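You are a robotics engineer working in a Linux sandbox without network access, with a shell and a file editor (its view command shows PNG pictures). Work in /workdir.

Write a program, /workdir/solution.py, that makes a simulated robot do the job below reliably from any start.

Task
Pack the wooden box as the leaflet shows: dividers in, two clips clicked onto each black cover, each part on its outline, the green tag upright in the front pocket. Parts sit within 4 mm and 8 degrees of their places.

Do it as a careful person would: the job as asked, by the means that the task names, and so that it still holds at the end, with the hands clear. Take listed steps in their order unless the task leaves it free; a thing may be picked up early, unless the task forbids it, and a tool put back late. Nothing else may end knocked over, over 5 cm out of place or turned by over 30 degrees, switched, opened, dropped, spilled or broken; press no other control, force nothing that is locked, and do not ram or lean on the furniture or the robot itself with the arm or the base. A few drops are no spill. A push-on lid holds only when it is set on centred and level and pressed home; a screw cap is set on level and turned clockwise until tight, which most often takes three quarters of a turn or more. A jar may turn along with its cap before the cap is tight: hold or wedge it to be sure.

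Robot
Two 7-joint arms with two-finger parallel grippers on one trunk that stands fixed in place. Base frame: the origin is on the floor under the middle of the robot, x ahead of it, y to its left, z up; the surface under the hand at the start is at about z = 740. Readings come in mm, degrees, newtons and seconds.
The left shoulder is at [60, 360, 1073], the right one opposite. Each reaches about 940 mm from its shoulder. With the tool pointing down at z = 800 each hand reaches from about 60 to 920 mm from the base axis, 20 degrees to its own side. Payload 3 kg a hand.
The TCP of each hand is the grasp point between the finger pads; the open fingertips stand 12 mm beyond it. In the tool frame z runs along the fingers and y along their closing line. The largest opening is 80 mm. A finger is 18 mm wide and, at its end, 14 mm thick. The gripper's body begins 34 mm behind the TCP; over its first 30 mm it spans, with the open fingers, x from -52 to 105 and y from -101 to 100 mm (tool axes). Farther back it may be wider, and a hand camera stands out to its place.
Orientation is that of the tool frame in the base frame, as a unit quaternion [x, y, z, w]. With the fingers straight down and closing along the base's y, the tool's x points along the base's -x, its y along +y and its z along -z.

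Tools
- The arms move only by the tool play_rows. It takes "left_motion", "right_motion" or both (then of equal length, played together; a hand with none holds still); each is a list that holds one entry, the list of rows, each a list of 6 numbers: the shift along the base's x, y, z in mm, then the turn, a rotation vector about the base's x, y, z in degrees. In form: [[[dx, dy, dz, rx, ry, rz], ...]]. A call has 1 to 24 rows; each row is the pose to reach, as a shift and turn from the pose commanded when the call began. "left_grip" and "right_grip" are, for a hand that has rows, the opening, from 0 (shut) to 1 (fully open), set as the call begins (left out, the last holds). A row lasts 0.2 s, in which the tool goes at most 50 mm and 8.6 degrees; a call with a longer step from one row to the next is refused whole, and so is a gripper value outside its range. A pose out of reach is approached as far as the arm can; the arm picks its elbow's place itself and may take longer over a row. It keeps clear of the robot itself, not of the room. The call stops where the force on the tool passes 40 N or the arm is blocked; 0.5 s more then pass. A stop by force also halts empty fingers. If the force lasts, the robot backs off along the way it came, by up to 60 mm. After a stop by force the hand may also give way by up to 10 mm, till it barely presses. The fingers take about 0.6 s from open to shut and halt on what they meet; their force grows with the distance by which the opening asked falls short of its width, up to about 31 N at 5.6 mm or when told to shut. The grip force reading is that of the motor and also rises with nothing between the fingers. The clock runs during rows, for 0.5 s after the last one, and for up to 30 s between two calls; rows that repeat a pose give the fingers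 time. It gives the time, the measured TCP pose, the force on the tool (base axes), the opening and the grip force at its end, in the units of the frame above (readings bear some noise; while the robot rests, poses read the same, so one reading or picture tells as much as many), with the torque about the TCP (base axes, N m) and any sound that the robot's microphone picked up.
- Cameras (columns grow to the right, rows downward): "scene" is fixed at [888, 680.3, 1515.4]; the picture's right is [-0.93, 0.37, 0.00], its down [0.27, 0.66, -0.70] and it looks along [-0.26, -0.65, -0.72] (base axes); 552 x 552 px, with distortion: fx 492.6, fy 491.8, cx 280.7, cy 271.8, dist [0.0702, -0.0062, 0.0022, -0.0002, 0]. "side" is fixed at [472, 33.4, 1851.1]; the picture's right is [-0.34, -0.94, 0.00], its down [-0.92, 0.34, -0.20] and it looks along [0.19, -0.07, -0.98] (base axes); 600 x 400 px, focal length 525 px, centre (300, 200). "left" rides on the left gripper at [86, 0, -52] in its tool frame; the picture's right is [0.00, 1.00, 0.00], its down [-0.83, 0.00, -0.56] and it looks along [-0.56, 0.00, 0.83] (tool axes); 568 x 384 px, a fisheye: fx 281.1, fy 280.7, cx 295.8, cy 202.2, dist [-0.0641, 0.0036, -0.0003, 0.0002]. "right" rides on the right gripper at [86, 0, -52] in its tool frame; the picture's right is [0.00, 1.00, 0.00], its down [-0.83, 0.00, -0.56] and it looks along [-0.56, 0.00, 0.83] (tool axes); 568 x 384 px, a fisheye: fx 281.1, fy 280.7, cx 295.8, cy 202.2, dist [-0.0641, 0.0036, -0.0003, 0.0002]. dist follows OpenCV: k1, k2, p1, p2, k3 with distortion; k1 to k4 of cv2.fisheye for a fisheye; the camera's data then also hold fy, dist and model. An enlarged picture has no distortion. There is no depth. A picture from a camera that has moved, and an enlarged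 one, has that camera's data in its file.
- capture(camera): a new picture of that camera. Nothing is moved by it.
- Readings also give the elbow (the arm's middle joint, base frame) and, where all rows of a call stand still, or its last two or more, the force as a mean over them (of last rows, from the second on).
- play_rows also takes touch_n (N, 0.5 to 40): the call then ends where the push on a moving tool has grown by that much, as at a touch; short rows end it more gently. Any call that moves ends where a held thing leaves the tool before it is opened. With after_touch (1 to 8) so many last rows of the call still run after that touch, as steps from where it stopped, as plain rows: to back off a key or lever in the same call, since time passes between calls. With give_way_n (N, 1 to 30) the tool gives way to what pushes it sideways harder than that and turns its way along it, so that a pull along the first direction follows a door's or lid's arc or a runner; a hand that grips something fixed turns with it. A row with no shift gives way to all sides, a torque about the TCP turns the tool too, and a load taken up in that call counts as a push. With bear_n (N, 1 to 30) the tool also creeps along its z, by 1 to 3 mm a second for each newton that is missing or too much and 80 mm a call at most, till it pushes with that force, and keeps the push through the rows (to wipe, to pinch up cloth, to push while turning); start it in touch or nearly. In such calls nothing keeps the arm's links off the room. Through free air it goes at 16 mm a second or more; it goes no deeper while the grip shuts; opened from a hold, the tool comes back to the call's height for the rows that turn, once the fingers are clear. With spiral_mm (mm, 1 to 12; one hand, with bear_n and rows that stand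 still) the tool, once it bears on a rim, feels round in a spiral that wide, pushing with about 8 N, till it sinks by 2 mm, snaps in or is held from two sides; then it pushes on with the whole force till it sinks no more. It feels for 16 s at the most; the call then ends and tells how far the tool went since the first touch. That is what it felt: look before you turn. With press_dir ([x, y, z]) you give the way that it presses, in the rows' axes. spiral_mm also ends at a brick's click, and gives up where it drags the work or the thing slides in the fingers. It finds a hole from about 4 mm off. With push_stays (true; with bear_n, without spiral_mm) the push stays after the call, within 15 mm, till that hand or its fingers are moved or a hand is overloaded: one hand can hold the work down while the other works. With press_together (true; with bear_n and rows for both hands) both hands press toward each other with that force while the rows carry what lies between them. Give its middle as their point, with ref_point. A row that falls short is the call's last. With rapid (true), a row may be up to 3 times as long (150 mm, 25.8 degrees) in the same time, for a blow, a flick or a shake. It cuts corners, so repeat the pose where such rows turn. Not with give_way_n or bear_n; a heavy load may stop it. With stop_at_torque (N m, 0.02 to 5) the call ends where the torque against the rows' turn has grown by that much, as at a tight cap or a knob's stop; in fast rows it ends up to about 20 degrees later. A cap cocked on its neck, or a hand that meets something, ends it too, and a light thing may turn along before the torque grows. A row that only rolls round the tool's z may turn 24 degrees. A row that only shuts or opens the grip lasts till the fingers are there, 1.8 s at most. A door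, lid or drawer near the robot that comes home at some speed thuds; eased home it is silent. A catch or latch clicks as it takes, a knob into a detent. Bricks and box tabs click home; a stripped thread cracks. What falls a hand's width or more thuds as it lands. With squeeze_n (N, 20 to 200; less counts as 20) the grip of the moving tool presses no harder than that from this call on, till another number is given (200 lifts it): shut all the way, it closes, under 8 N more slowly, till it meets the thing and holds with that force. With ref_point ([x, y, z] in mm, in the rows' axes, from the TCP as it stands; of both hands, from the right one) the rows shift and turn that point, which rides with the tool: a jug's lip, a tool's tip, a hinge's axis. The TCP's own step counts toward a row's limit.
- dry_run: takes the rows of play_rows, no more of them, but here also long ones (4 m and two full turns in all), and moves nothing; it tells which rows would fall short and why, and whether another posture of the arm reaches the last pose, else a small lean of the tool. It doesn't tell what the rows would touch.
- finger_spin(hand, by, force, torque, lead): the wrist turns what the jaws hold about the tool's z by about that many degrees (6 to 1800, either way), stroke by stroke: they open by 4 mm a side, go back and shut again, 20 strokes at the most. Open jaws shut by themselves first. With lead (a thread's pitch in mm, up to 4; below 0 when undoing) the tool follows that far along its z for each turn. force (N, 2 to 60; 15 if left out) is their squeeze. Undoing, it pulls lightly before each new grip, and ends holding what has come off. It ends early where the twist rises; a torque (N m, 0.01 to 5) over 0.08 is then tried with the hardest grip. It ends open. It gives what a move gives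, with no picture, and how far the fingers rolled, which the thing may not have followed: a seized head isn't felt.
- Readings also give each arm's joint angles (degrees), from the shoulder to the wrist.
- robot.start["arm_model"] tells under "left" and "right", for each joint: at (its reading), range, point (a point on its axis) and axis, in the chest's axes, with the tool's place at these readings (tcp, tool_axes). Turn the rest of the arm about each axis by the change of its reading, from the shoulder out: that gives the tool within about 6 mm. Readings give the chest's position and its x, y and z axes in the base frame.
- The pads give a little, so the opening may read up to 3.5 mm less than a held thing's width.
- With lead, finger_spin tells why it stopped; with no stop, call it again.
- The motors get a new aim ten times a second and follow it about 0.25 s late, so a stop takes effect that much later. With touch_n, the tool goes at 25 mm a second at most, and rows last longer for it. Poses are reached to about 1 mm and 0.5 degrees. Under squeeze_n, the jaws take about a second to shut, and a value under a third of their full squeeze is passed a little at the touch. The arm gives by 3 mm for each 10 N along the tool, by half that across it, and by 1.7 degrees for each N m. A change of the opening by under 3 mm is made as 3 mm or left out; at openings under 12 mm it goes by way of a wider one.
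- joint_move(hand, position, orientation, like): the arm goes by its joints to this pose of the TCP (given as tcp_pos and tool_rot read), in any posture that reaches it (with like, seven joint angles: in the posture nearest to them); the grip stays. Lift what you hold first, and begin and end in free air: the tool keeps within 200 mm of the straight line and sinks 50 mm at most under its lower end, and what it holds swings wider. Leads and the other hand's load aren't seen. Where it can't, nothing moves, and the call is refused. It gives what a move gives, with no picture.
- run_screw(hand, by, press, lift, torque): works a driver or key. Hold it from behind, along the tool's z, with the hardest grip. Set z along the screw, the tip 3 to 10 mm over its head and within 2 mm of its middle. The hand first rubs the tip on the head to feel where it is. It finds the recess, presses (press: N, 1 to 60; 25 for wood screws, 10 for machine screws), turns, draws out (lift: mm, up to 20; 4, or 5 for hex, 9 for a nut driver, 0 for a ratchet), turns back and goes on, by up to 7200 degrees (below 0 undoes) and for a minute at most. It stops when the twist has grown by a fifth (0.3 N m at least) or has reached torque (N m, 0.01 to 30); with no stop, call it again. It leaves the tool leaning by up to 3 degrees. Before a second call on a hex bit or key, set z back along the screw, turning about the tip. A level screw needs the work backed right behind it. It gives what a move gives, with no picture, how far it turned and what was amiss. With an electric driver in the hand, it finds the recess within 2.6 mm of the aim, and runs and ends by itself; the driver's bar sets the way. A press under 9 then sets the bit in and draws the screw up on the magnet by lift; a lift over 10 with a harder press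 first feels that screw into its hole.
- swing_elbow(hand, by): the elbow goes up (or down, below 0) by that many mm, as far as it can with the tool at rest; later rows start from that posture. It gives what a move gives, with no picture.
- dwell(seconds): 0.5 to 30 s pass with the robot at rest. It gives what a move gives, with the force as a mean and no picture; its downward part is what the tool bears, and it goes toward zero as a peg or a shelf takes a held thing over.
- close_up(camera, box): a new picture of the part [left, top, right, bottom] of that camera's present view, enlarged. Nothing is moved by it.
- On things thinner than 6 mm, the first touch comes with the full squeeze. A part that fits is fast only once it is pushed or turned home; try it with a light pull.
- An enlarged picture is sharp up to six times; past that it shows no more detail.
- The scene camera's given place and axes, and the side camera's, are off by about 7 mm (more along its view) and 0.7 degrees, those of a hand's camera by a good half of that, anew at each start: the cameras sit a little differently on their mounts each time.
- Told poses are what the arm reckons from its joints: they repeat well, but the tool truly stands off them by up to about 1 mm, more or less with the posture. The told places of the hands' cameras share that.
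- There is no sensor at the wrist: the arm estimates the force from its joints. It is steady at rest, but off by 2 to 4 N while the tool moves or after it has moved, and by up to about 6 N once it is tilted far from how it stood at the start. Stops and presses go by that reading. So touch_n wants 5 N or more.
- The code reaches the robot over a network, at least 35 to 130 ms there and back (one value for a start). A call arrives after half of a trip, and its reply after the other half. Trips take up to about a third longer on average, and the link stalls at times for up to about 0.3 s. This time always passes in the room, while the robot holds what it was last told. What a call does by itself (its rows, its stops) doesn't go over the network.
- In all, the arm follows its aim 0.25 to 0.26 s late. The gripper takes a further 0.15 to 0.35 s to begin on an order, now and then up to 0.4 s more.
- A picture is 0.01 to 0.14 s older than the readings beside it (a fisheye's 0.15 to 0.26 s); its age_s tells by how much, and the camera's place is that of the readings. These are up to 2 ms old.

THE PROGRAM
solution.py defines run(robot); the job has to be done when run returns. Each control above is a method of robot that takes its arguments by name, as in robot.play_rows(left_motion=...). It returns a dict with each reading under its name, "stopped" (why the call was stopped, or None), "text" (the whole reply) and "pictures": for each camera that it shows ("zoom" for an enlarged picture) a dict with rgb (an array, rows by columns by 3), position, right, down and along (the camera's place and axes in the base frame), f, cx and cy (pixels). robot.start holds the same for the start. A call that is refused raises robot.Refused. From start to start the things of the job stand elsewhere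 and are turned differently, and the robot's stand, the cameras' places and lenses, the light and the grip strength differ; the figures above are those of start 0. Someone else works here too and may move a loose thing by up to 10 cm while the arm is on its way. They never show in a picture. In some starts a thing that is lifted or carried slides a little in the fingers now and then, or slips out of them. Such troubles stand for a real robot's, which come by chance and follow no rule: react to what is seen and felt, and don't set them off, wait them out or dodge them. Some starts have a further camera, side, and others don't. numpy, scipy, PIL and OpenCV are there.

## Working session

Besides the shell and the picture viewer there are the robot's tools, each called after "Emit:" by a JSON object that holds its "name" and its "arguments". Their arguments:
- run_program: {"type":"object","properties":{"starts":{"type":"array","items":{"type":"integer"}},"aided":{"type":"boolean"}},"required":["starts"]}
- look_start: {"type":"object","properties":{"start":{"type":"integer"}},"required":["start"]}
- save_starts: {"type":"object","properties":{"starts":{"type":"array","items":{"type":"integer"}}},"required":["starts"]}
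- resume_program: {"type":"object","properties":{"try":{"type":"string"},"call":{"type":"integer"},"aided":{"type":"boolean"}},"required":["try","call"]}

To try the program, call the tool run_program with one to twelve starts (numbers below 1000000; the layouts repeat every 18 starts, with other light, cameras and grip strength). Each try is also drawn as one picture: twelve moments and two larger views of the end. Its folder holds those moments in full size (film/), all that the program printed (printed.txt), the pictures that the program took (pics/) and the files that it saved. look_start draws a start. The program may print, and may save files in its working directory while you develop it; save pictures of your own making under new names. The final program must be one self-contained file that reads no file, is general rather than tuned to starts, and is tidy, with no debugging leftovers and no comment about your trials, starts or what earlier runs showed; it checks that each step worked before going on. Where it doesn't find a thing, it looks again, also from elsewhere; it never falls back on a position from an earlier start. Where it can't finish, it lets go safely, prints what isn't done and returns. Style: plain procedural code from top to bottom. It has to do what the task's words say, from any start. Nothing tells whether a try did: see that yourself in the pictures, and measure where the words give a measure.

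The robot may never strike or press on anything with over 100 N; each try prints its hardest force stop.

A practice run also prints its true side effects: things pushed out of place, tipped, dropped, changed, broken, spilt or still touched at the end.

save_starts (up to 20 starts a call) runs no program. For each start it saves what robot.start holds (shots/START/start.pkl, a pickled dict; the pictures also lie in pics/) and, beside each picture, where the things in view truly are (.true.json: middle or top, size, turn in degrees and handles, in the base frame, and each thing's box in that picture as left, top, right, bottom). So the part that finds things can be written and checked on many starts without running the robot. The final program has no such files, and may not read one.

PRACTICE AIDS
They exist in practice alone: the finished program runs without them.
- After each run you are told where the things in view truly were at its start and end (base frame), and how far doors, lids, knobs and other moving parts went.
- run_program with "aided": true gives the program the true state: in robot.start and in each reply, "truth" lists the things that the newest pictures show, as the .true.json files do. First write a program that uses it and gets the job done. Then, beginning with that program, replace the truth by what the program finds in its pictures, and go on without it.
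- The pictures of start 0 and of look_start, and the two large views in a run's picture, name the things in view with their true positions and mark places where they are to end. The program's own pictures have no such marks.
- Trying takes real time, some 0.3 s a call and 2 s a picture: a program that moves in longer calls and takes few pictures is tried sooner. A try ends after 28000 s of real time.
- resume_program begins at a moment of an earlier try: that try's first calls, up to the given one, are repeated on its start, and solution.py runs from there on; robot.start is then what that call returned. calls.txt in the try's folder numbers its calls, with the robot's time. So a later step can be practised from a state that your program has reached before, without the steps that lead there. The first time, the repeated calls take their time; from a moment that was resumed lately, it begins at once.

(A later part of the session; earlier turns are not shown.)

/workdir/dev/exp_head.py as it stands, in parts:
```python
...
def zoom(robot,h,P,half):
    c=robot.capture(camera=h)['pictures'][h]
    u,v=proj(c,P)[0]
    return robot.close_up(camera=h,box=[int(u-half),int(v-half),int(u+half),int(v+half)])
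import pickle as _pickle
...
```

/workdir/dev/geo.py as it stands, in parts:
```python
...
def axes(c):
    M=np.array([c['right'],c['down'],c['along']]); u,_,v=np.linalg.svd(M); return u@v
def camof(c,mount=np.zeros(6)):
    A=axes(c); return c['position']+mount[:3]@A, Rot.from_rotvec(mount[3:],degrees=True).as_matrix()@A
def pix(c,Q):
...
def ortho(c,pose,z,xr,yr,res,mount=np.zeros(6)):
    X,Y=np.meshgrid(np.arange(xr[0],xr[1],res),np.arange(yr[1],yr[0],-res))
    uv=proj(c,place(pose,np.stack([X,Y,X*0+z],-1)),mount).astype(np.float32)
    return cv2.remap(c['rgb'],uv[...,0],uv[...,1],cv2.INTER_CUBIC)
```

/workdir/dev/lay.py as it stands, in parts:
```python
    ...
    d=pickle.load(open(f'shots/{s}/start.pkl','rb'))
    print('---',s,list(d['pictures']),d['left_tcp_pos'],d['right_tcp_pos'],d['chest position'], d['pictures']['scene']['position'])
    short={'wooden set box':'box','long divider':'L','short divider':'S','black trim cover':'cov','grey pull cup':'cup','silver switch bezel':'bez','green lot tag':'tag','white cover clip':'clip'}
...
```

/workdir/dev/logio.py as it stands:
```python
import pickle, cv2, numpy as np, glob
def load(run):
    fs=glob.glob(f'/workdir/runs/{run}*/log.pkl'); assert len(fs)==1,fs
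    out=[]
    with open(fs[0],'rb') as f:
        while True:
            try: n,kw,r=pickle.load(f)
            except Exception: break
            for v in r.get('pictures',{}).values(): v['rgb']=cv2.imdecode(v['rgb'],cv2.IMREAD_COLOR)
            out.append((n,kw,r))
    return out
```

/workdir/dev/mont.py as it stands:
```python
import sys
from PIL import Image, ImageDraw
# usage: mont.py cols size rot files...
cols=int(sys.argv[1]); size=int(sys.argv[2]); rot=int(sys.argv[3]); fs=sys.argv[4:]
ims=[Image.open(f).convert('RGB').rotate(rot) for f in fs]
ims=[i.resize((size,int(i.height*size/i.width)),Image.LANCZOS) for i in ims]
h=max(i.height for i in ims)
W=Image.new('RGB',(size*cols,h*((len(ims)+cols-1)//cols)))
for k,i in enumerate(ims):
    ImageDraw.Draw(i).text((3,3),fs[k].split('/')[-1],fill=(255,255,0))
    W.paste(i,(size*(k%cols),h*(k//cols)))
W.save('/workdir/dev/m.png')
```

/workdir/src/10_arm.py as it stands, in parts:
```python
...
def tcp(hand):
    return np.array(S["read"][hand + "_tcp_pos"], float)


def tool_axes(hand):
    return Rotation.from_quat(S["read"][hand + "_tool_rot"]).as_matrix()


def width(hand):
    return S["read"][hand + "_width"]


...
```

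View /workdir/dev/m.png

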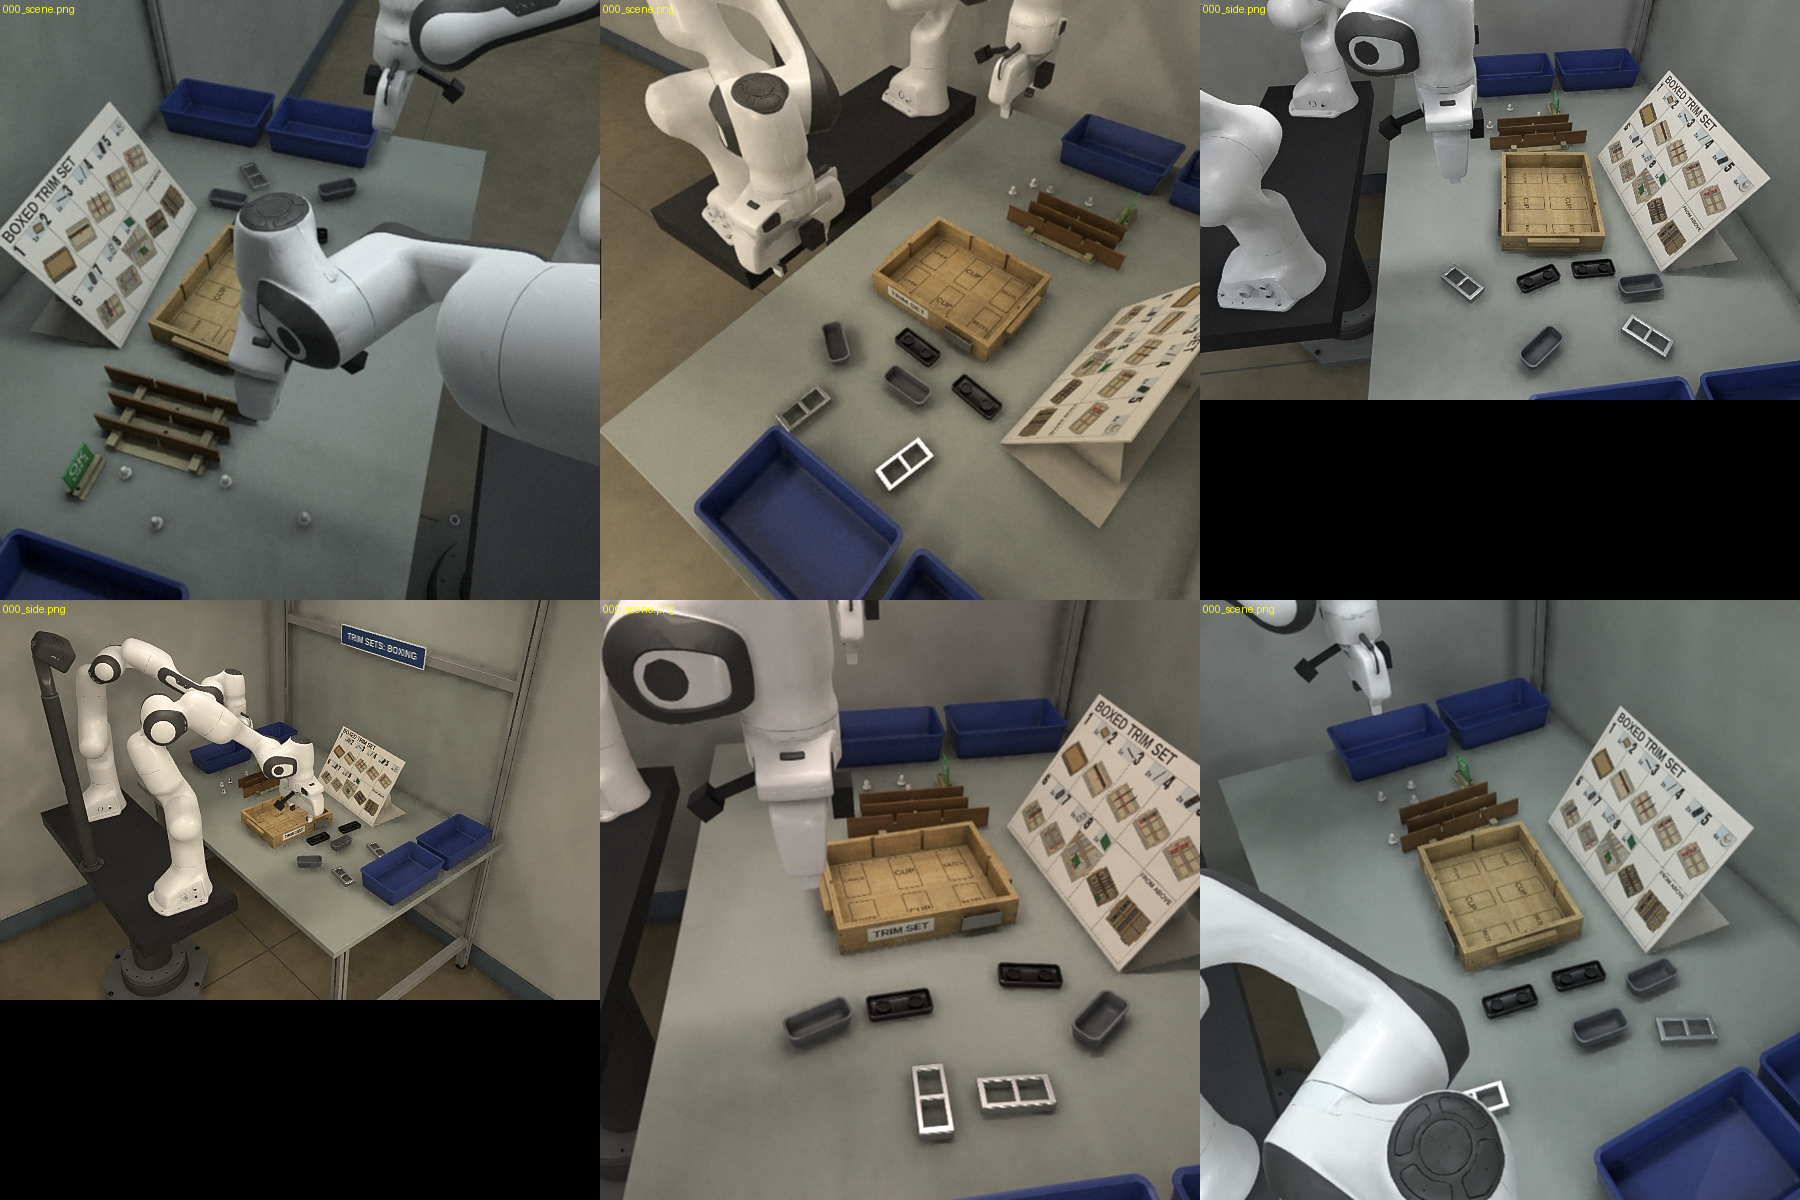

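```bash
cd /workdir && cat > dev/t.py <<'E'
from geo import *
L=load('012_start16')
c=[r['pictures']['left'] for n,kw,r in L if n=='capture' and kw['camera']=='left']
ims=[]
for z in(0,740):
  for k in(0,3):
    im=ortho(c[k],np.zeros(4),z,(0,1200),(0,1000),2.5)
    for y in range(0,1000,100): cv2.putText(im,str(y),(2,int((1000-y)/2.5)),0,0.35,(255,255,0)); cv2.line(im,(30,int((1000-y)/2.5)),(50,int((1000-y)/2.5)),(255,255,0))
    for x in range(0,1200,200): cv2.putText(im,str(x),(int(x/2.5),10),0,0.35,(255,255,0))
    ims.append(im)
cv2.imwrite('/workdir/dev/m.png',np.vstack([np.hstack(ims[:2]),np.hstack(ims[2:])])[...,::-1])
E
cd dev && python t.py
```

```text
(no output)
```

View /workdir/dev/m.png

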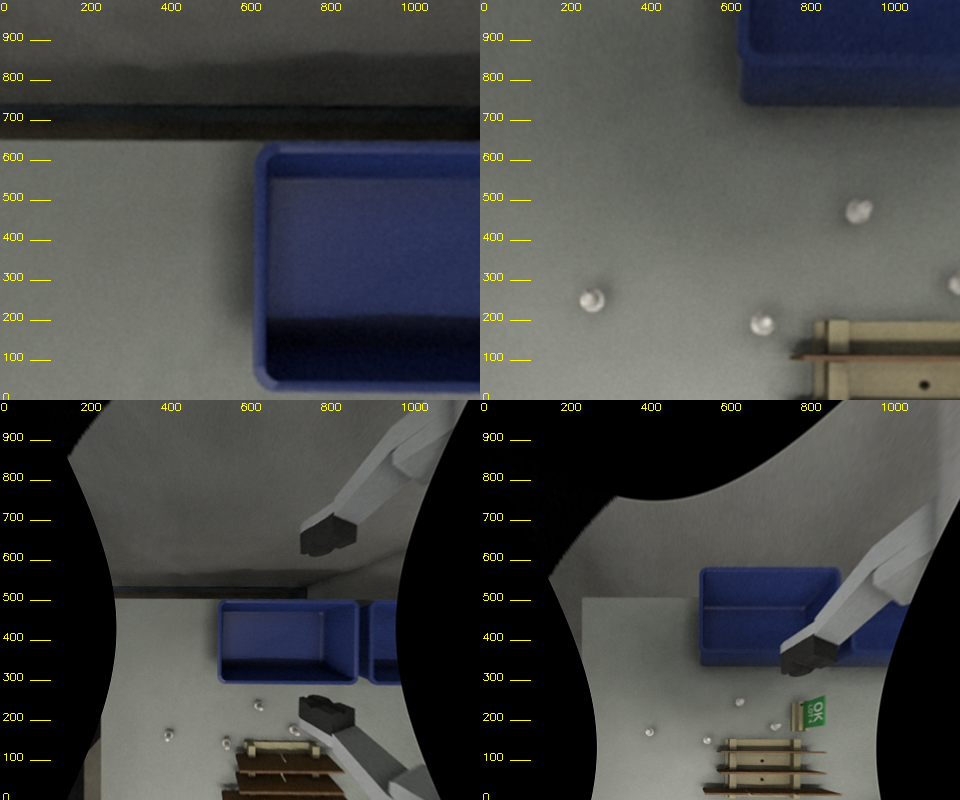

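```bash
cd /workdir && cat > dev/t.py <<'E'
from geo import *
for s in(3,16):
  L=load('012_start%d'%s)
  for n,kw,r in L[:22]:
    if n in('capture','close_up','start'):
        c=r['pictures'].get('zoom',r['pictures'].get('left'))
        if n=='capture' and s==3 and L.index((n,kw,r))<6: print({k:v for k,v in r.items() if k!='pictures' and k!='truth'}); print({k:v for k,v in c.items() if k!='rgb'})
        if 'left_tool_rot' not in r: print(n,'no readings'); continue
        R=Rot.from_quat(r['left_tool_rot']).as_matrix()
        print(n,r['left_tool_rot'],R.T@(c['position']-np.array(r['left_tcp_pos'])),Rot.from_matrix(axes(c)@R).as_rotvec(degrees=True))
E
cd dev && python t.py
```

```text
start [0.0, 1.0, 0.0, 0.0] [ 86.3  -0.1 -52.8] [ 26.78  26.78 -87.14]
{'stopped': None, 'text': 'taken', 'taken': ''}
{'position': array([ 496.5,  429.3, 1119.3]), 'right': array([-0.,  1., -0.]), 'down': array([0.97, 0.  , 0.24]), 'along': array([ 0.24,  0.  , -0.97]), 'f': 281.1, 'cx': 295.8, 'cy': 202.2, 'fy': 280.7, 'dist': array([-0.06,  0.  , -0.  ,  0.  ]), 'model': 'fisheye', 'age_s': 0.193}
capture no readingsTraceback (most recent call last):
  File "/workdir/dev/t.py", line 7, in <module>
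    if n=='capture' and s==3 and L.index((n,kw,r))<6: print({k:v for k,v in r.items() if k!='pictures' and k!='truth'}); print({k:v for k,v in c.items() if k!='rgb'})
                                 ~~~~~~~^^^^^^^^^^
ValueError: The truth value of an array with more than one element is ambiguous. Use a.any() or a.all()
```

```bash
cd /workdir && cat > dev/t.py <<'E'
from geo import *
np.set_printoptions(precision=4)
for s in(3,16):
  L=load('012_start%d'%s)
  for n,kw,r in L[:22]:
    if 'left_tool_rot' in r: last=r
    if n in('capture','close_up','start'):
        c=r['pictures'].get('zoom',r['pictures'].get('left'))
        R=Rot.from_quat(last['left_tool_rot']).as_matrix()
        print(n,last['left_tool_rot'],R.T@(c['position']-np.array(last['left_tcp_pos'])),Rot.from_matrix(axes(c)@R).as_rotvec(degrees=True),c['along'],c.get('age_s'))
print(L[3][2]['text']); print(L[3][2].keys())
E
cd dev && python t.py
```

```text
start [0.0, 1.0, 0.0, 0.0] [ 86.3  -0.1 -52.8] [ 26.7789  26.7776 -87.1362] [ 0.5618 -0.0003 -0.8272] 0.179
capture [-0.001, 0.985, 0.0, -0.174] [ 86.6717   0.2523 -52.9075] [ 26.7613  26.7956 -87.1323] [ 0.2444  0.0002 -0.9696] 0.193
capture [-0.001, 1.0, 0.0, -0.002] [ 86.6111  -0.027  -52.554 ] [ 26.8285  26.8344 -87.1198] [ 0.5595  0.0008 -0.8288] 0.188
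capture [-0.001, 1.0, 0.0, -0.001] [ 86.2057   0.2723 -52.9277] [ 26.8008  26.7403 -87.1701] [ 0.56    0.0013 -0.8285] 0.191
capture [0.001, 0.985, -0.001, -0.173] [ 86.4661   0.114  -52.7964] [ 26.6531  26.7225 -87.1256] [ 0.2444 -0.0035 -0.9697] 0.186
close_up [0.264, 0.962, 0.019, -0.07] [ 86.86    -0.1148 -52.6895] [ 26.8504  26.7646 -87.1346] [ 0.3758 -0.2228 -0.8995] 0.18
close_up [0.647, 0.759, 0.045, -0.055] [ 86.3277   0.1719 -53.0994] [ 26.6499  26.7843 -87.1816] [ 0.065  -0.4328 -0.8992] 0.183
close_up [-0.165, 0.984, -0.011, -0.069] [ 86.3271  -0.0605 -52.8847] [ 26.8698  26.7313 -87.2198] [ 0.4167  0.1456 -0.8973] 0.186
close_up [-0.165, 0.984, -0.011, -0.069] [ 86.3271  -0.0605 -52.8847] [ 26.8731  26.7295 -87.2255] [ 0.4167  0.1456 -0.8973] 0.175
close_up [-0.165, 0.984, -0.011, -0.069] [ 86.3271  -0.0605 -52.8847] [ 26.872   26.7278 -87.2312] [ 0.4167  0.1456 -0.8973] 0.189Traceback (most recent call last):
  File "/workdir/dev/t.py", line 10, in <module>
    print(n,last['left_tool_rot'],R.T@(c['position']-np.array(last['left_tcp_pos'])),Rot.from_matrix(axes(c)@R).as_rotvec(degrees=True),c['along'],c.get('age_s'))
                                       ~^^^^^^^^^^^^
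TypeError: 'NoneType' object is not subscriptable
```

```bash
cd /workdir && ls runs/004_start0/pics/*.png | wc -l && python dev/mont.py 4 440 0 $(ls runs/004_start0/pics/*zoom.png | head -16)
```

```text
34
```

View /workdir/dev/m.png

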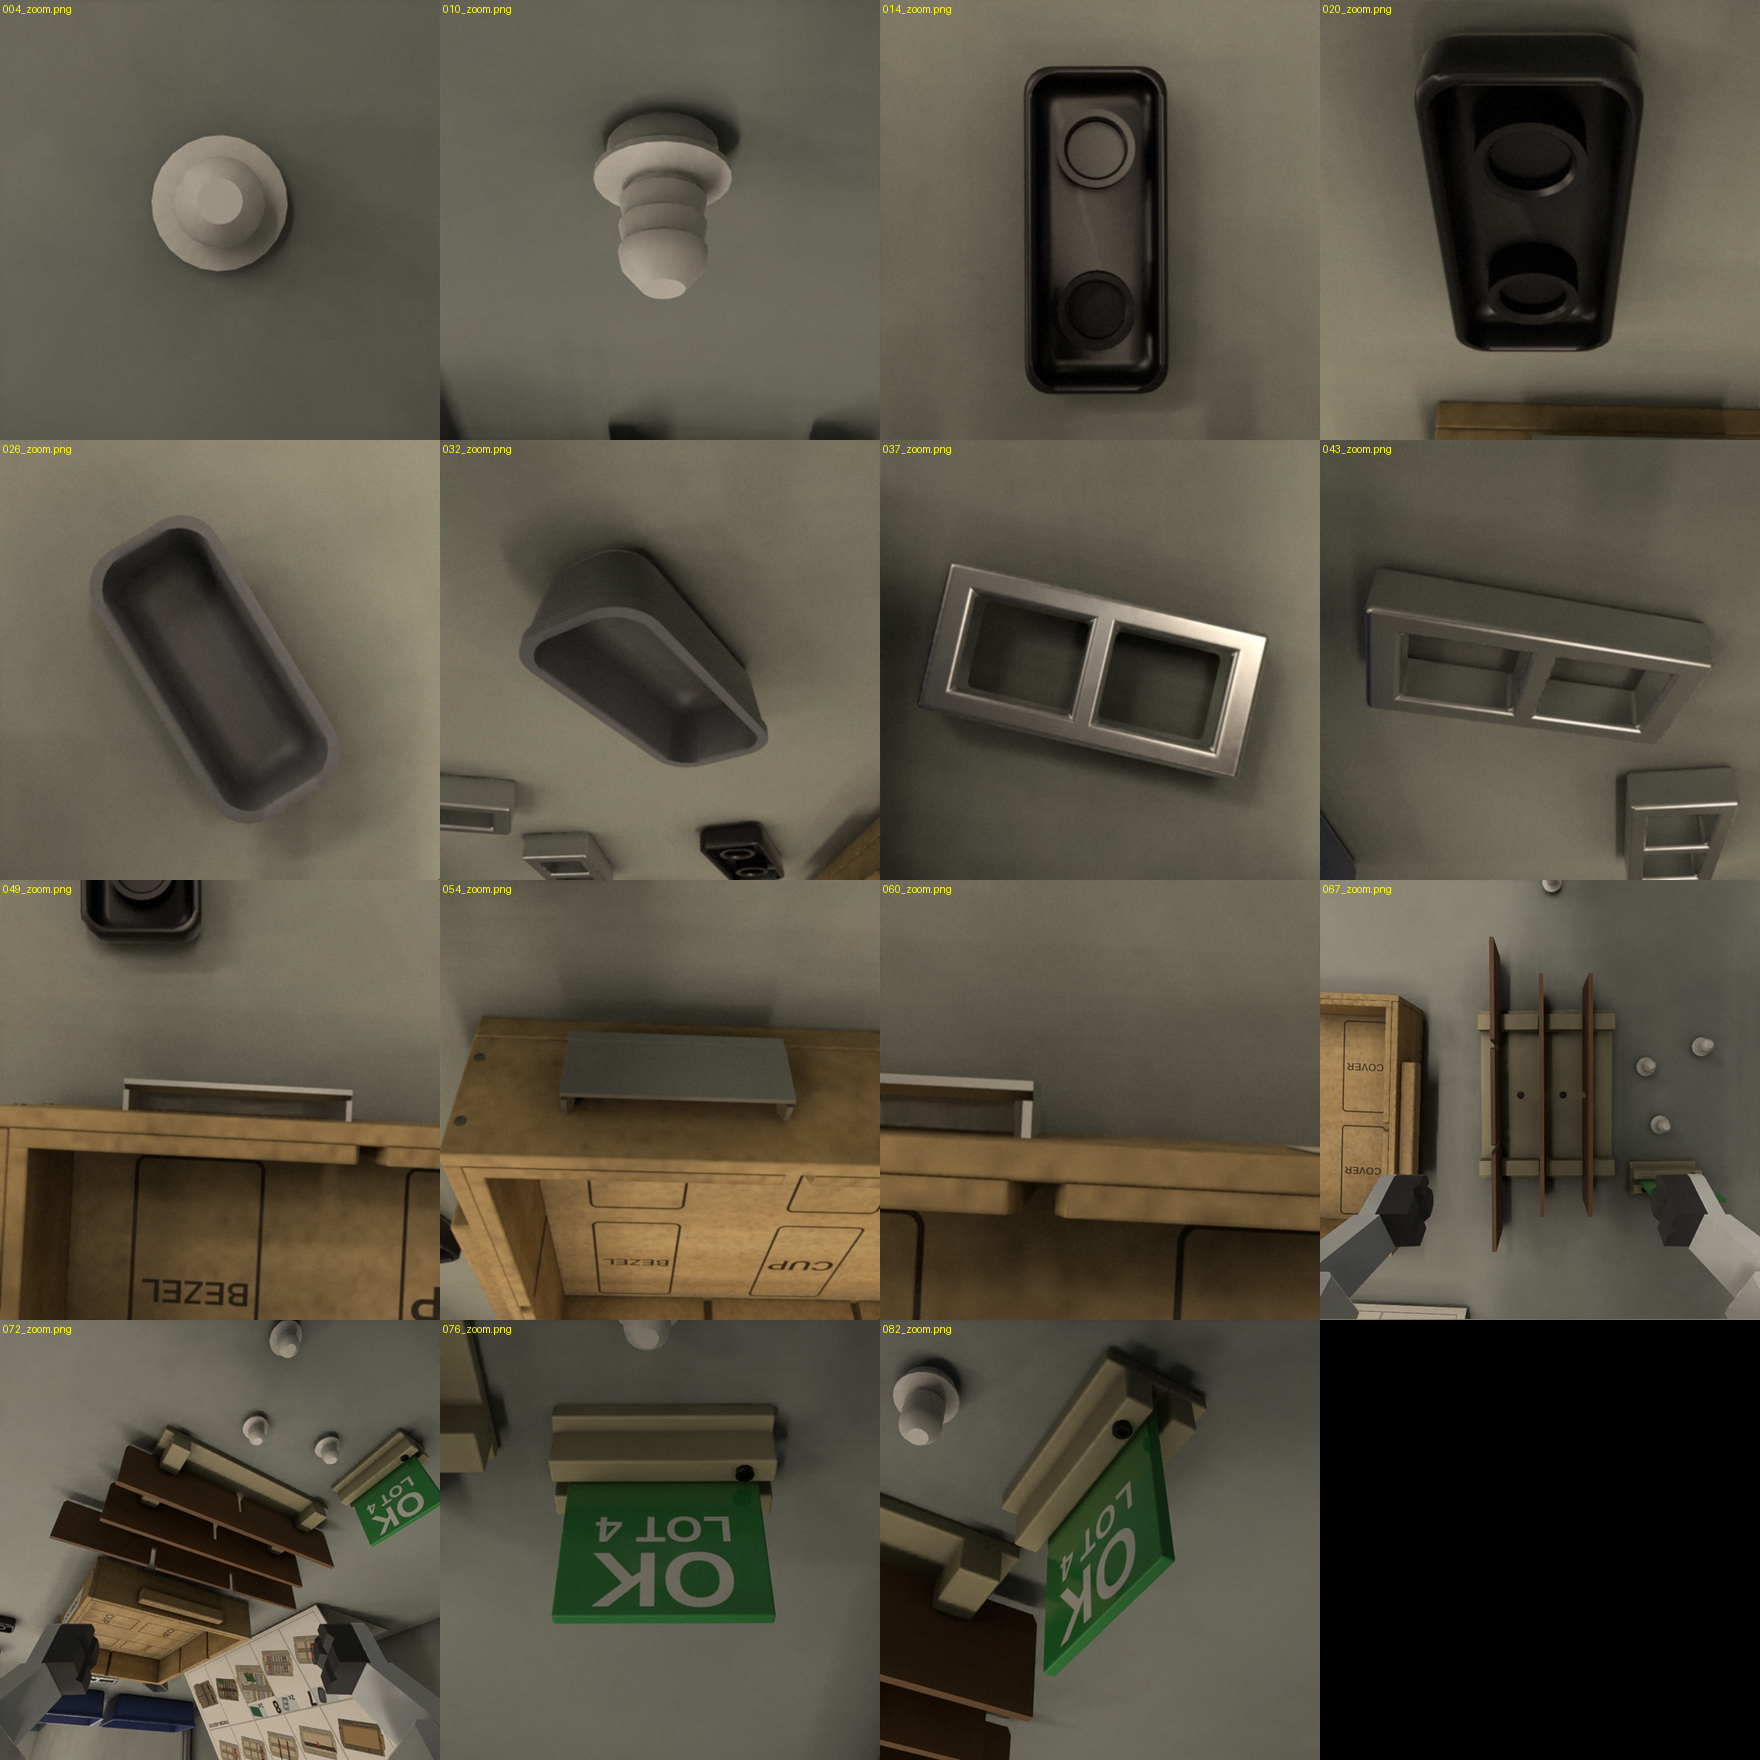

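```bash
cd /workdir && cat > src/20_see.py <<'E'

# ------------------------------------------------------------------ poses and pictures

def pose_at(p, yaw=0.0):
    return framed(p, Rotation.from_euler("z", yaw, degrees=True).as_matrix())


def framed(p, axes):
    pose = np.eye(4)
    pose[:3, :3], pose[:3, 3] = axes, p
    return pose


def nudge(change):
    """The pose for a shift (mm) and a rotation vector (degrees)."""
    return framed(change[:3], Rotation.from_rotvec(change[3:], degrees=True).as_matrix())


def placed(pose, points):
    return np.asarray(points, float) @ pose[:3, :3].T + pose[:3, 3]


def within(pose, points):
    return (np.asarray(points, float) - pose[:3, 3]) @ pose[:3, :3]


def yaw_of(pose):
    return np.degrees(np.arctan2(pose[1, 0], pose[0, 0]))


def tilt_of(pose):
    return np.degrees(np.arccos(min(1.0, pose[2, 2])))


def told_camera(picture):
    u, _, v = np.linalg.svd(np.array([picture["right"], picture["down"], picture["along"]]).T)
    return framed(picture["position"], u @ v)


def view_of(hand, picture):
    """A picture with the pose of the tool that took it and the blocks (fingers, body) in its way."""
    axes = told_camera(picture)[:3, :3] @ S["told mount"][hand][:3, :3].T
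    half = width(hand) / 2
    blocks = [((-28, -105, -80), (28, 105, -33))]
    for side in (-1, 1):
        for depth, near, far, low, high in ((10, 0, 16, -8, 13), (11, 3, 28, -24, -6), (13, 9, 45, -36, -18)):
            ys = sorted([side * (half + near), side * (half + far)])
            blocks.append(((-depth, ys[0], low), (depth, ys[1], high)))
    return dict(picture, hand=hand, tool=framed(tcp(hand), axes), blocks=blocks, colour=picture["rgb"].astype(np.float32))


def look(hand, at=None, span=None):
    """Take a picture; with `at` and `span`, enlarged to that many mm round that point."""
    if at is None:
        return view_of(hand, S["robot"].capture(camera=hand)["pictures"][hand])
    whole = view_of(hand, S["lens"][hand])
    whole["tool"] = framed(tcp(hand), tool_axes(hand))
    rows, columns = whole["rgb"].shape[:2]
    half = np.clip(whole["f"] * span / 2 / np.linalg.norm(eye(whole) - at), 40, rows / 2 - 2)
    middle = np.clip(project(whole, at), half + 1, np.array([columns, rows]) - half - 1)
    box = [int(v) for v in (*(middle - half), *(middle + half))]
    return view_of(hand, S["robot"].close_up(camera=hand, box=box)["pictures"]["zoom"])


def camera(view):
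    return view["tool"] @ S["mount"][view["hand"]]


def eye(view):
    return camera(view)[:3, 3]


def project(view, points):
    q = within(camera(view), points)
    if view.get("model") == "fisheye":
        radius = np.hypot(q[..., 0], q[..., 1]) + 1e-9
        angle = np.arctan2(radius, q[..., 2])
        scale = angle * np.polyval([*view["dist"][::-1], 1], angle ** 2) / radius
    else:
        scale = 1 / np.maximum(q[..., 2], 1e-3)
    return q[..., :2] * scale[..., None] * [view["f"], view.get("fy", view["f"])] + [view["cx"], view["cy"]]


def blocked(start, points, low, high):
    """Whether the sight lines from `start` to the points pass through the block low..high."""
    along = points - start
    along = np.where(np.abs(along) < 1e-9, 1e-9, along)
    a, b = (np.asarray(low) - start) / along, (np.asarray(high) - start) / along
    enter, leave = np.minimum(a, b).max(-1), np.maximum(a, b).min(-1)
    return (enter < leave) & (enter < 1) & (leave > 0)


def cell_of(points):
    """A number for the compartment, wall or outside that points of the box's frame lie over."""
    x, y = points[..., 0], points[..., 1]
    inner = (np.abs(x) < BOX_INNER[0] - 1) & (np.abs(y) < BOX_INNER[1] - 1)
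    outer = (np.abs(x) < BOX_OUTER[0] + 1) & (np.abs(y) < BOX_OUTER[1] + 1)
    cell = 0
    for slot in S["walls"]:
        cell = 3 * cell + np.digitize(within(slot, points)[..., 1], [-3, 3])
    return np.where(inner, cell, np.where(outer, -1, -2))


def sees(view, points):
    """Which points are in the picture and not behind the hand or the walls of the box."""
    rows, columns = view["rgb"].shape[:2]
    u = project(view, points)
    seen = (u > 4).all(-1) & (u < [columns - 5, rows - 5]).all(-1)
    q = within(camera(view), points)
    seen &= q[..., 2] > 0.5 * np.linalg.norm(q, axis=-1)
    start, ends = within(view["tool"], eye(view)), within(view["tool"], points[seen])
    clear = ~np.any([blocked(start, ends, low, high) for low, high in view["blocks"]], axis=0)
    if S["box"] is not None:
        start, ends = within(S["box"], eye(view)), within(S["box"], points[seen])
        share = np.clip((RIM - 0.5 - ends[:, 2]) / (start[2] - ends[:, 2]), 0, 1)
        clear &= cell_of(ends) == cell_of(ends + (start - ends) * share[:, None])
    seen[seen] = clear
    return seen


def sample(image, pixels):
    flat = pixels.reshape(len(pixels), -1, 2).astype(np.float32)
    values = cv2.remap(image, flat, None, cv2.INTER_LINEAR, borderMode=cv2.BORDER_REPLICATE)
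    return values.reshape(pixels.shape[:-1] + image.shape[2:])


def grid(low, high, pitch):
    """Ground points from low to high; rows run along y and columns along x."""
    return np.stack(np.meshgrid(np.arange(low[0], high[0], pitch), np.arange(low[1], high[1], pitch)), -1)


def from_above(view, ground, z):
    """The picture laid on the level z, and how sharp it is there (0 where it shows nothing)."""
    points = np.dstack([ground, np.full(ground.shape[:2], z)])
    rays = eye(view) - points
    sharp = rays[..., 2] / np.linalg.norm(rays, axis=-1) ** 2 * 250
    coarse = sees(view, points[::3, ::3]).astype(np.uint8)
    seen = cv2.erode(coarse, np.ones((3, 3))).repeat(3, 0).repeat(3, 1)[:len(points), :points.shape[1]]
    return sample(view["colour"], project(view, points)), (seen * sharp ** 2).astype(np.float32)
E
cat > src/00_head.py <<'E'
import cv2
import numpy as np
from scipy import ndimage
from scipy.optimize import least_squares
from scipy.spatial.transform import Rotation

SIDE = {"left": 1, "right": -1}
OTHER = {"left": "right", "right": "left"}
ARM_LENGTH = 719.0
TABLE = 740.0

# The box, in its own frame: origin in the middle of its floor, pocket toward -y.
FLOOR = 10.0
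RIM = 48.0
BOX_INNER = (141.0, 108.0)
BOX_SEAM = (146.0, 113.0)
BOX_OUTER = (152.0, 119.0)

S = {}
E
cat > dev/h.py <<'E'
import sys,glob,time
sys.path.insert(0,'/workdir/dev')
from logio import load
import numpy as np
np.set_printoptions(precision=2,suppress=True,linewidth=200)
for f in sorted(glob.glob('/workdir/src/*.py')): exec(compile(open(f).read(),f,'exec'))
def init(L):
    st=L[0][2]
    S.clear()
    S.update(read=st,aim={},heard='',box=None,walls=[],lens={h:st['pictures'][h] for h in SIDE},shoulder={h:np.array(st['arm_model'][h]['point'][0])+st['chest position'] for h in SIDE})
    S['told mount']={h:np.linalg.inv(framed(tcp(h),tool_axes(h)))@told_camera(st['pictures'][h]) for h in SIDE}
    S['mount']={h:m.copy() for h,m in S['told mount'].items()}
def views(run):
    L=load(run); init(L); V=[]
    for i,(n,kw,r) in enumerate(L):
        if 'left_tcp_pos' in r: S['read']=r
        if n in('capture','close_up') and kw['camera'] in SIDE:
            v=view_of(kw['camera'],r['pictures']['zoom' if n=='close_up' else kw['camera']]); v['call']=i; v['kw']=kw; v['truth']=r.get('truth'); v['width']=width(kw['camera']); V.append(v)
    return L,V
def truth(run):
    import json
    s=int(run.split('start')[1])%18; T={}
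    for f in glob.glob(f'/workdir/shots/{s}/pics/*.true.json'):
        for t in json.load(open(f))['things']: T[(t['name'],tuple(t['centre']))]=t
    return list(T.values())
def save(ims,cols,size=None,name='m'):
    ims=[np.clip(i,0,255).astype(np.uint8) for i in ims]
    ims=[np.dstack([i]*3) if i.ndim==2 else i for i in ims]
    if size: ims=[cv2.resize(i,(size,int(i.shape[0]*size/i.shape[1])),interpolation=cv2.INTER_AREA) for i in ims]
    h=max(i.shape[0] for i in ims); w=max(i.shape[1] for i in ims)
    W=np.zeros((h*((len(ims)+cols-1)//cols),w*cols,3),np.uint8)
    for k,i in enumerate(ims): W[h*(k//cols):h*(k//cols)+i.shape[0],w*(k%cols):w*(k%cols)+i.shape[1]]=i
    cv2.imwrite(f'/workdir/dev/{name}.png',W[...,::-1])
RUNS=['012_start%d'%s for s in(1,2,3,4,5,6,8,11,14,16)]
E
sed -i "s#fs=glob.glob(f'/workdir/runs/{run}\*/log.pkl')#fs=glob.glob(f'/workdir/runs/{run}/log.pkl') or glob.glob(f'/workdir/runs/{run}*/log.pkl')#" dev/logio.py
cat > dev/t.py <<'E'
from h import *
ims=[]
for run in RUNS[:10:3]:
    L,V=views(run)
    g=grid((250,-760),(1080,760),2.5); t=time.time()
    for z in(740,815):
        A=[from_above(v,g,z) for v in V if v.get('model')]
        w=sum(a[1]**2 for a in A)+1e-9
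        ims.append(np.rot90(sum(a[0]*(a[1]**2)[...,None] for a in A)/w[...,None],1)[:,::-1])
    print(time.time()-t)
save(ims,2)
E
cd dev && python t.py
```

```text
0.4624147415161133
0.3899872303009033
0.3498988151550293
0.336911678314209
```

View /workdir/dev/m.png

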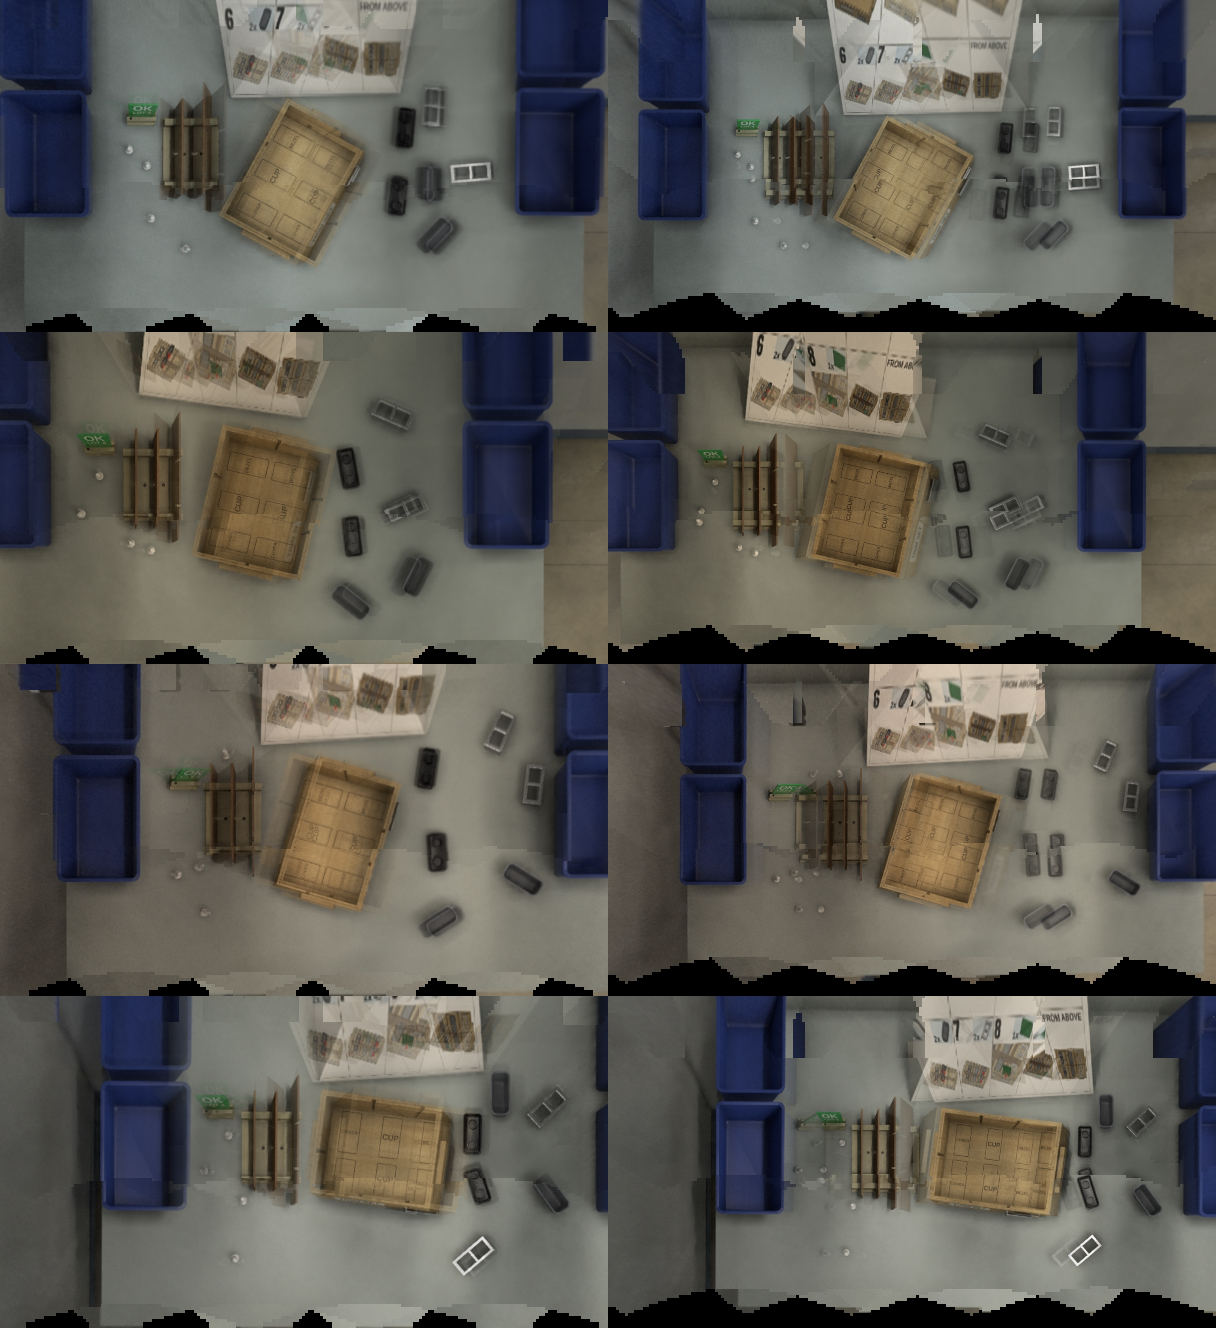

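```bash
cd /workdir && cat > dev/t.py <<'E'
from h import *
R={}
for run in RUNS:
    L,V=views(run); T=truth(run)
    g=grid((300,-600),(880,500),10)
    for h in SIDE:
        VV=[v for v in V if v.get('model') and v['hand']==h]
        refs=[]
        for v in VV:
            c,w=from_above(v,g,740); c=np.log(c[w>0.05]+6); 
            k=(abs(c[:,0]-c[:,2])<0.35); refs.append(np.median(c[k],0))
        refs=np.array(refs); ref=np.median(refs,0)
        print(run,h,np.exp(ref),refs[:,1]-ref[1],refs[:,0]-refs[:,2]-(ref[0]-ref[2]))
        for t in T:
            P=pose_at(t['centre'],t['yaw']); n=t['name']
            pts={'wooden set box':[[48,0,-19],[-48,0,-19],[0,4,-19]],'long divider':[[100,0,5],[-100,0,5]],'green lot tag':[[26,0,25],[-26,0,25],[0,0,30]],'black trim cover':[[0,0,0],[12,0,0],[-12,0,0]],'grey pull cup':[[0,0,0],[0,20,0],[0,-20,0]],'white cover clip':[[0,0,0]],'blue stock tote':[[0,0,0]],'silver switch bezel':[[0,0,9],[18,0,9],[-18,0,9]]}.get(n)
            if pts is None: continue
            pts=placed(P,pts)
            for v in VV:
                d=eye(v)-pts[0]
                if sees(v,pts).all() and np.hypot(*d[:2])<230 and not(n=='long divider' and abs(d[1])<80):
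                    c=np.log(sample(v['colour'],project(v,pts)[None])[0].mean(0)+6)-ref
                    R.setdefault(n,[]).append([c.mean(),c[0]-c[2],c[1]-c[0]])
for n,a in R.items(): print(n,len(a),np.percentile(a,[3,50,97],axis=0).T.tolist().__repr__()[:0],*np.percentile(a,[3,50,97],axis=0).T)
E
cd dev && python t.py
```

```text
012_start1 left [119.96 126.93 121.6 ] [ 0.06  0.01 -0.08 -0.01] [-0.01  0.01 -0.02 -0.01]
012_start1 right [121.65 125.88 118.83] [ 0.03  0.04 -0.17 -0.03] [-0.   -0.    0.01  0.  ]
012_start2 left [116.5  122.79 114.  ] [ 0.09 -0.21 -0.08  0.08] [ 0.    0.02 -0.    0.  ]
012_start2 right [139.3  142.26 130.4 ] [ 0.1   0.01 -0.15 -0.01] [-0. -0.  0.  0.]
012_start3 left [166.04 161.99 147.88] [ 0.12 -0.02 -0.1   0.02] [-0.01  0.   -0.   -0.  ]
012_start3 right [167.57 167.   153.76] [ 0.14 -0.1  -0.08  0.08] [-0.    0.01  0.   -0.  ]
012_start4 left [122.39 118.15 101.05] [ 0.15 -0.   -0.03  0.  ] [-0.  0. -0. -0.]
012_start4 right [108.68 110.68 100.14] [ 0.15 -0.03 -0.21  0.03] [ 0.   -0.    0.01  0.  ]
012_start5 left [153.32 160.89 158.2 ] [ 0.03 -0.16 -0.03  0.05] [-0.    0.    0.   -0.03]
012_start5 right [157.28 166.14 166.81] [ 0.05 -0.01 -0.2   0.01] [ 0.   -0.    0.01  0.  ]
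012_start6 left [125.05 126.85 116.03] [ 0.12 -0.12 -0.08  0.08] [-0.02  0.06  0.02 -0.02]
012_start6 right [142.66 144.57 132.17] [ 0.16 -0.07 -0.22  0.07] [-0. -0.  0.  0.]
012_start8 left [112.61 106.95  95.34] [ 0.07  0.08 -0.16 -0.07] [-0.   -0.   -0.01  0.  ]
012_start8 right [138.79 135.96 122.43] [ 0.08 -0.04 -0.05  0.04] [ 0.    0.    0.01 -0.  ]
012_start11 left [158.41 163.52 152.13] [ 0.05 -0.02 -0.16  0.02] [-0. -0. -0.  0.]
012_start11 right [145.51 153.37 147.19] [ 0.08 -0.06 -0.02  0.02] [-0. -0.  0. -0.]
012_start14 left [127.17 129.62 113.57] [ 0.06 -0.12 -0.03  0.03] [ 0.    0.04  0.   -0.  ]
012_start14 right [147.36 155.96 143.91] [ 0.16 -0.05 -0.15  0.05] [-0.01 -0.   -0.    0.  ]
012_start16 left [134.17 134.94 125.17] [ 0.    0.04 -0.25 -0.  ] [-0.01 -0.02  0.03  0.01]
012_start16 right [136.07 137.2  126.1 ] [ 0.03 -0.28 -0.03  0.04] [-0.01 -0.02  0.01 -0.02]
wooden set box 22  [-0.27  0.01  0.18] [0.43 0.46 0.5 ] [-0.2  -0.18 -0.16]
green lot tag 12  [-0.73 -0.52 -0.05] [-0.22 -0.15 -0.05] [0.18 0.59 0.77]
white cover clip 62  [-0.21  0.19  0.49] [-0.02  0.01  0.05] [-0.05 -0.03 -0.01]
blue stock tote 5  [-1.15 -0.88 -0.74] [-0.9  -0.75 -0.65] [0.1  0.15 0.26]
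black trim cover 32  [-1.42 -0.93 -0.54] [-0.05 -0.02  0.01] [-0.06 -0.03 -0.  ]
grey pull cup 31  [-1.02 -0.6  -0.28] [-0.08 -0.06 -0.04] [-0.03 -0.02 -0.  ]
silver switch bezel 29  [-0.57 -0.05  0.46] [-0.05 -0.02  0.  ] [-0.03 -0.02 -0.01]
```

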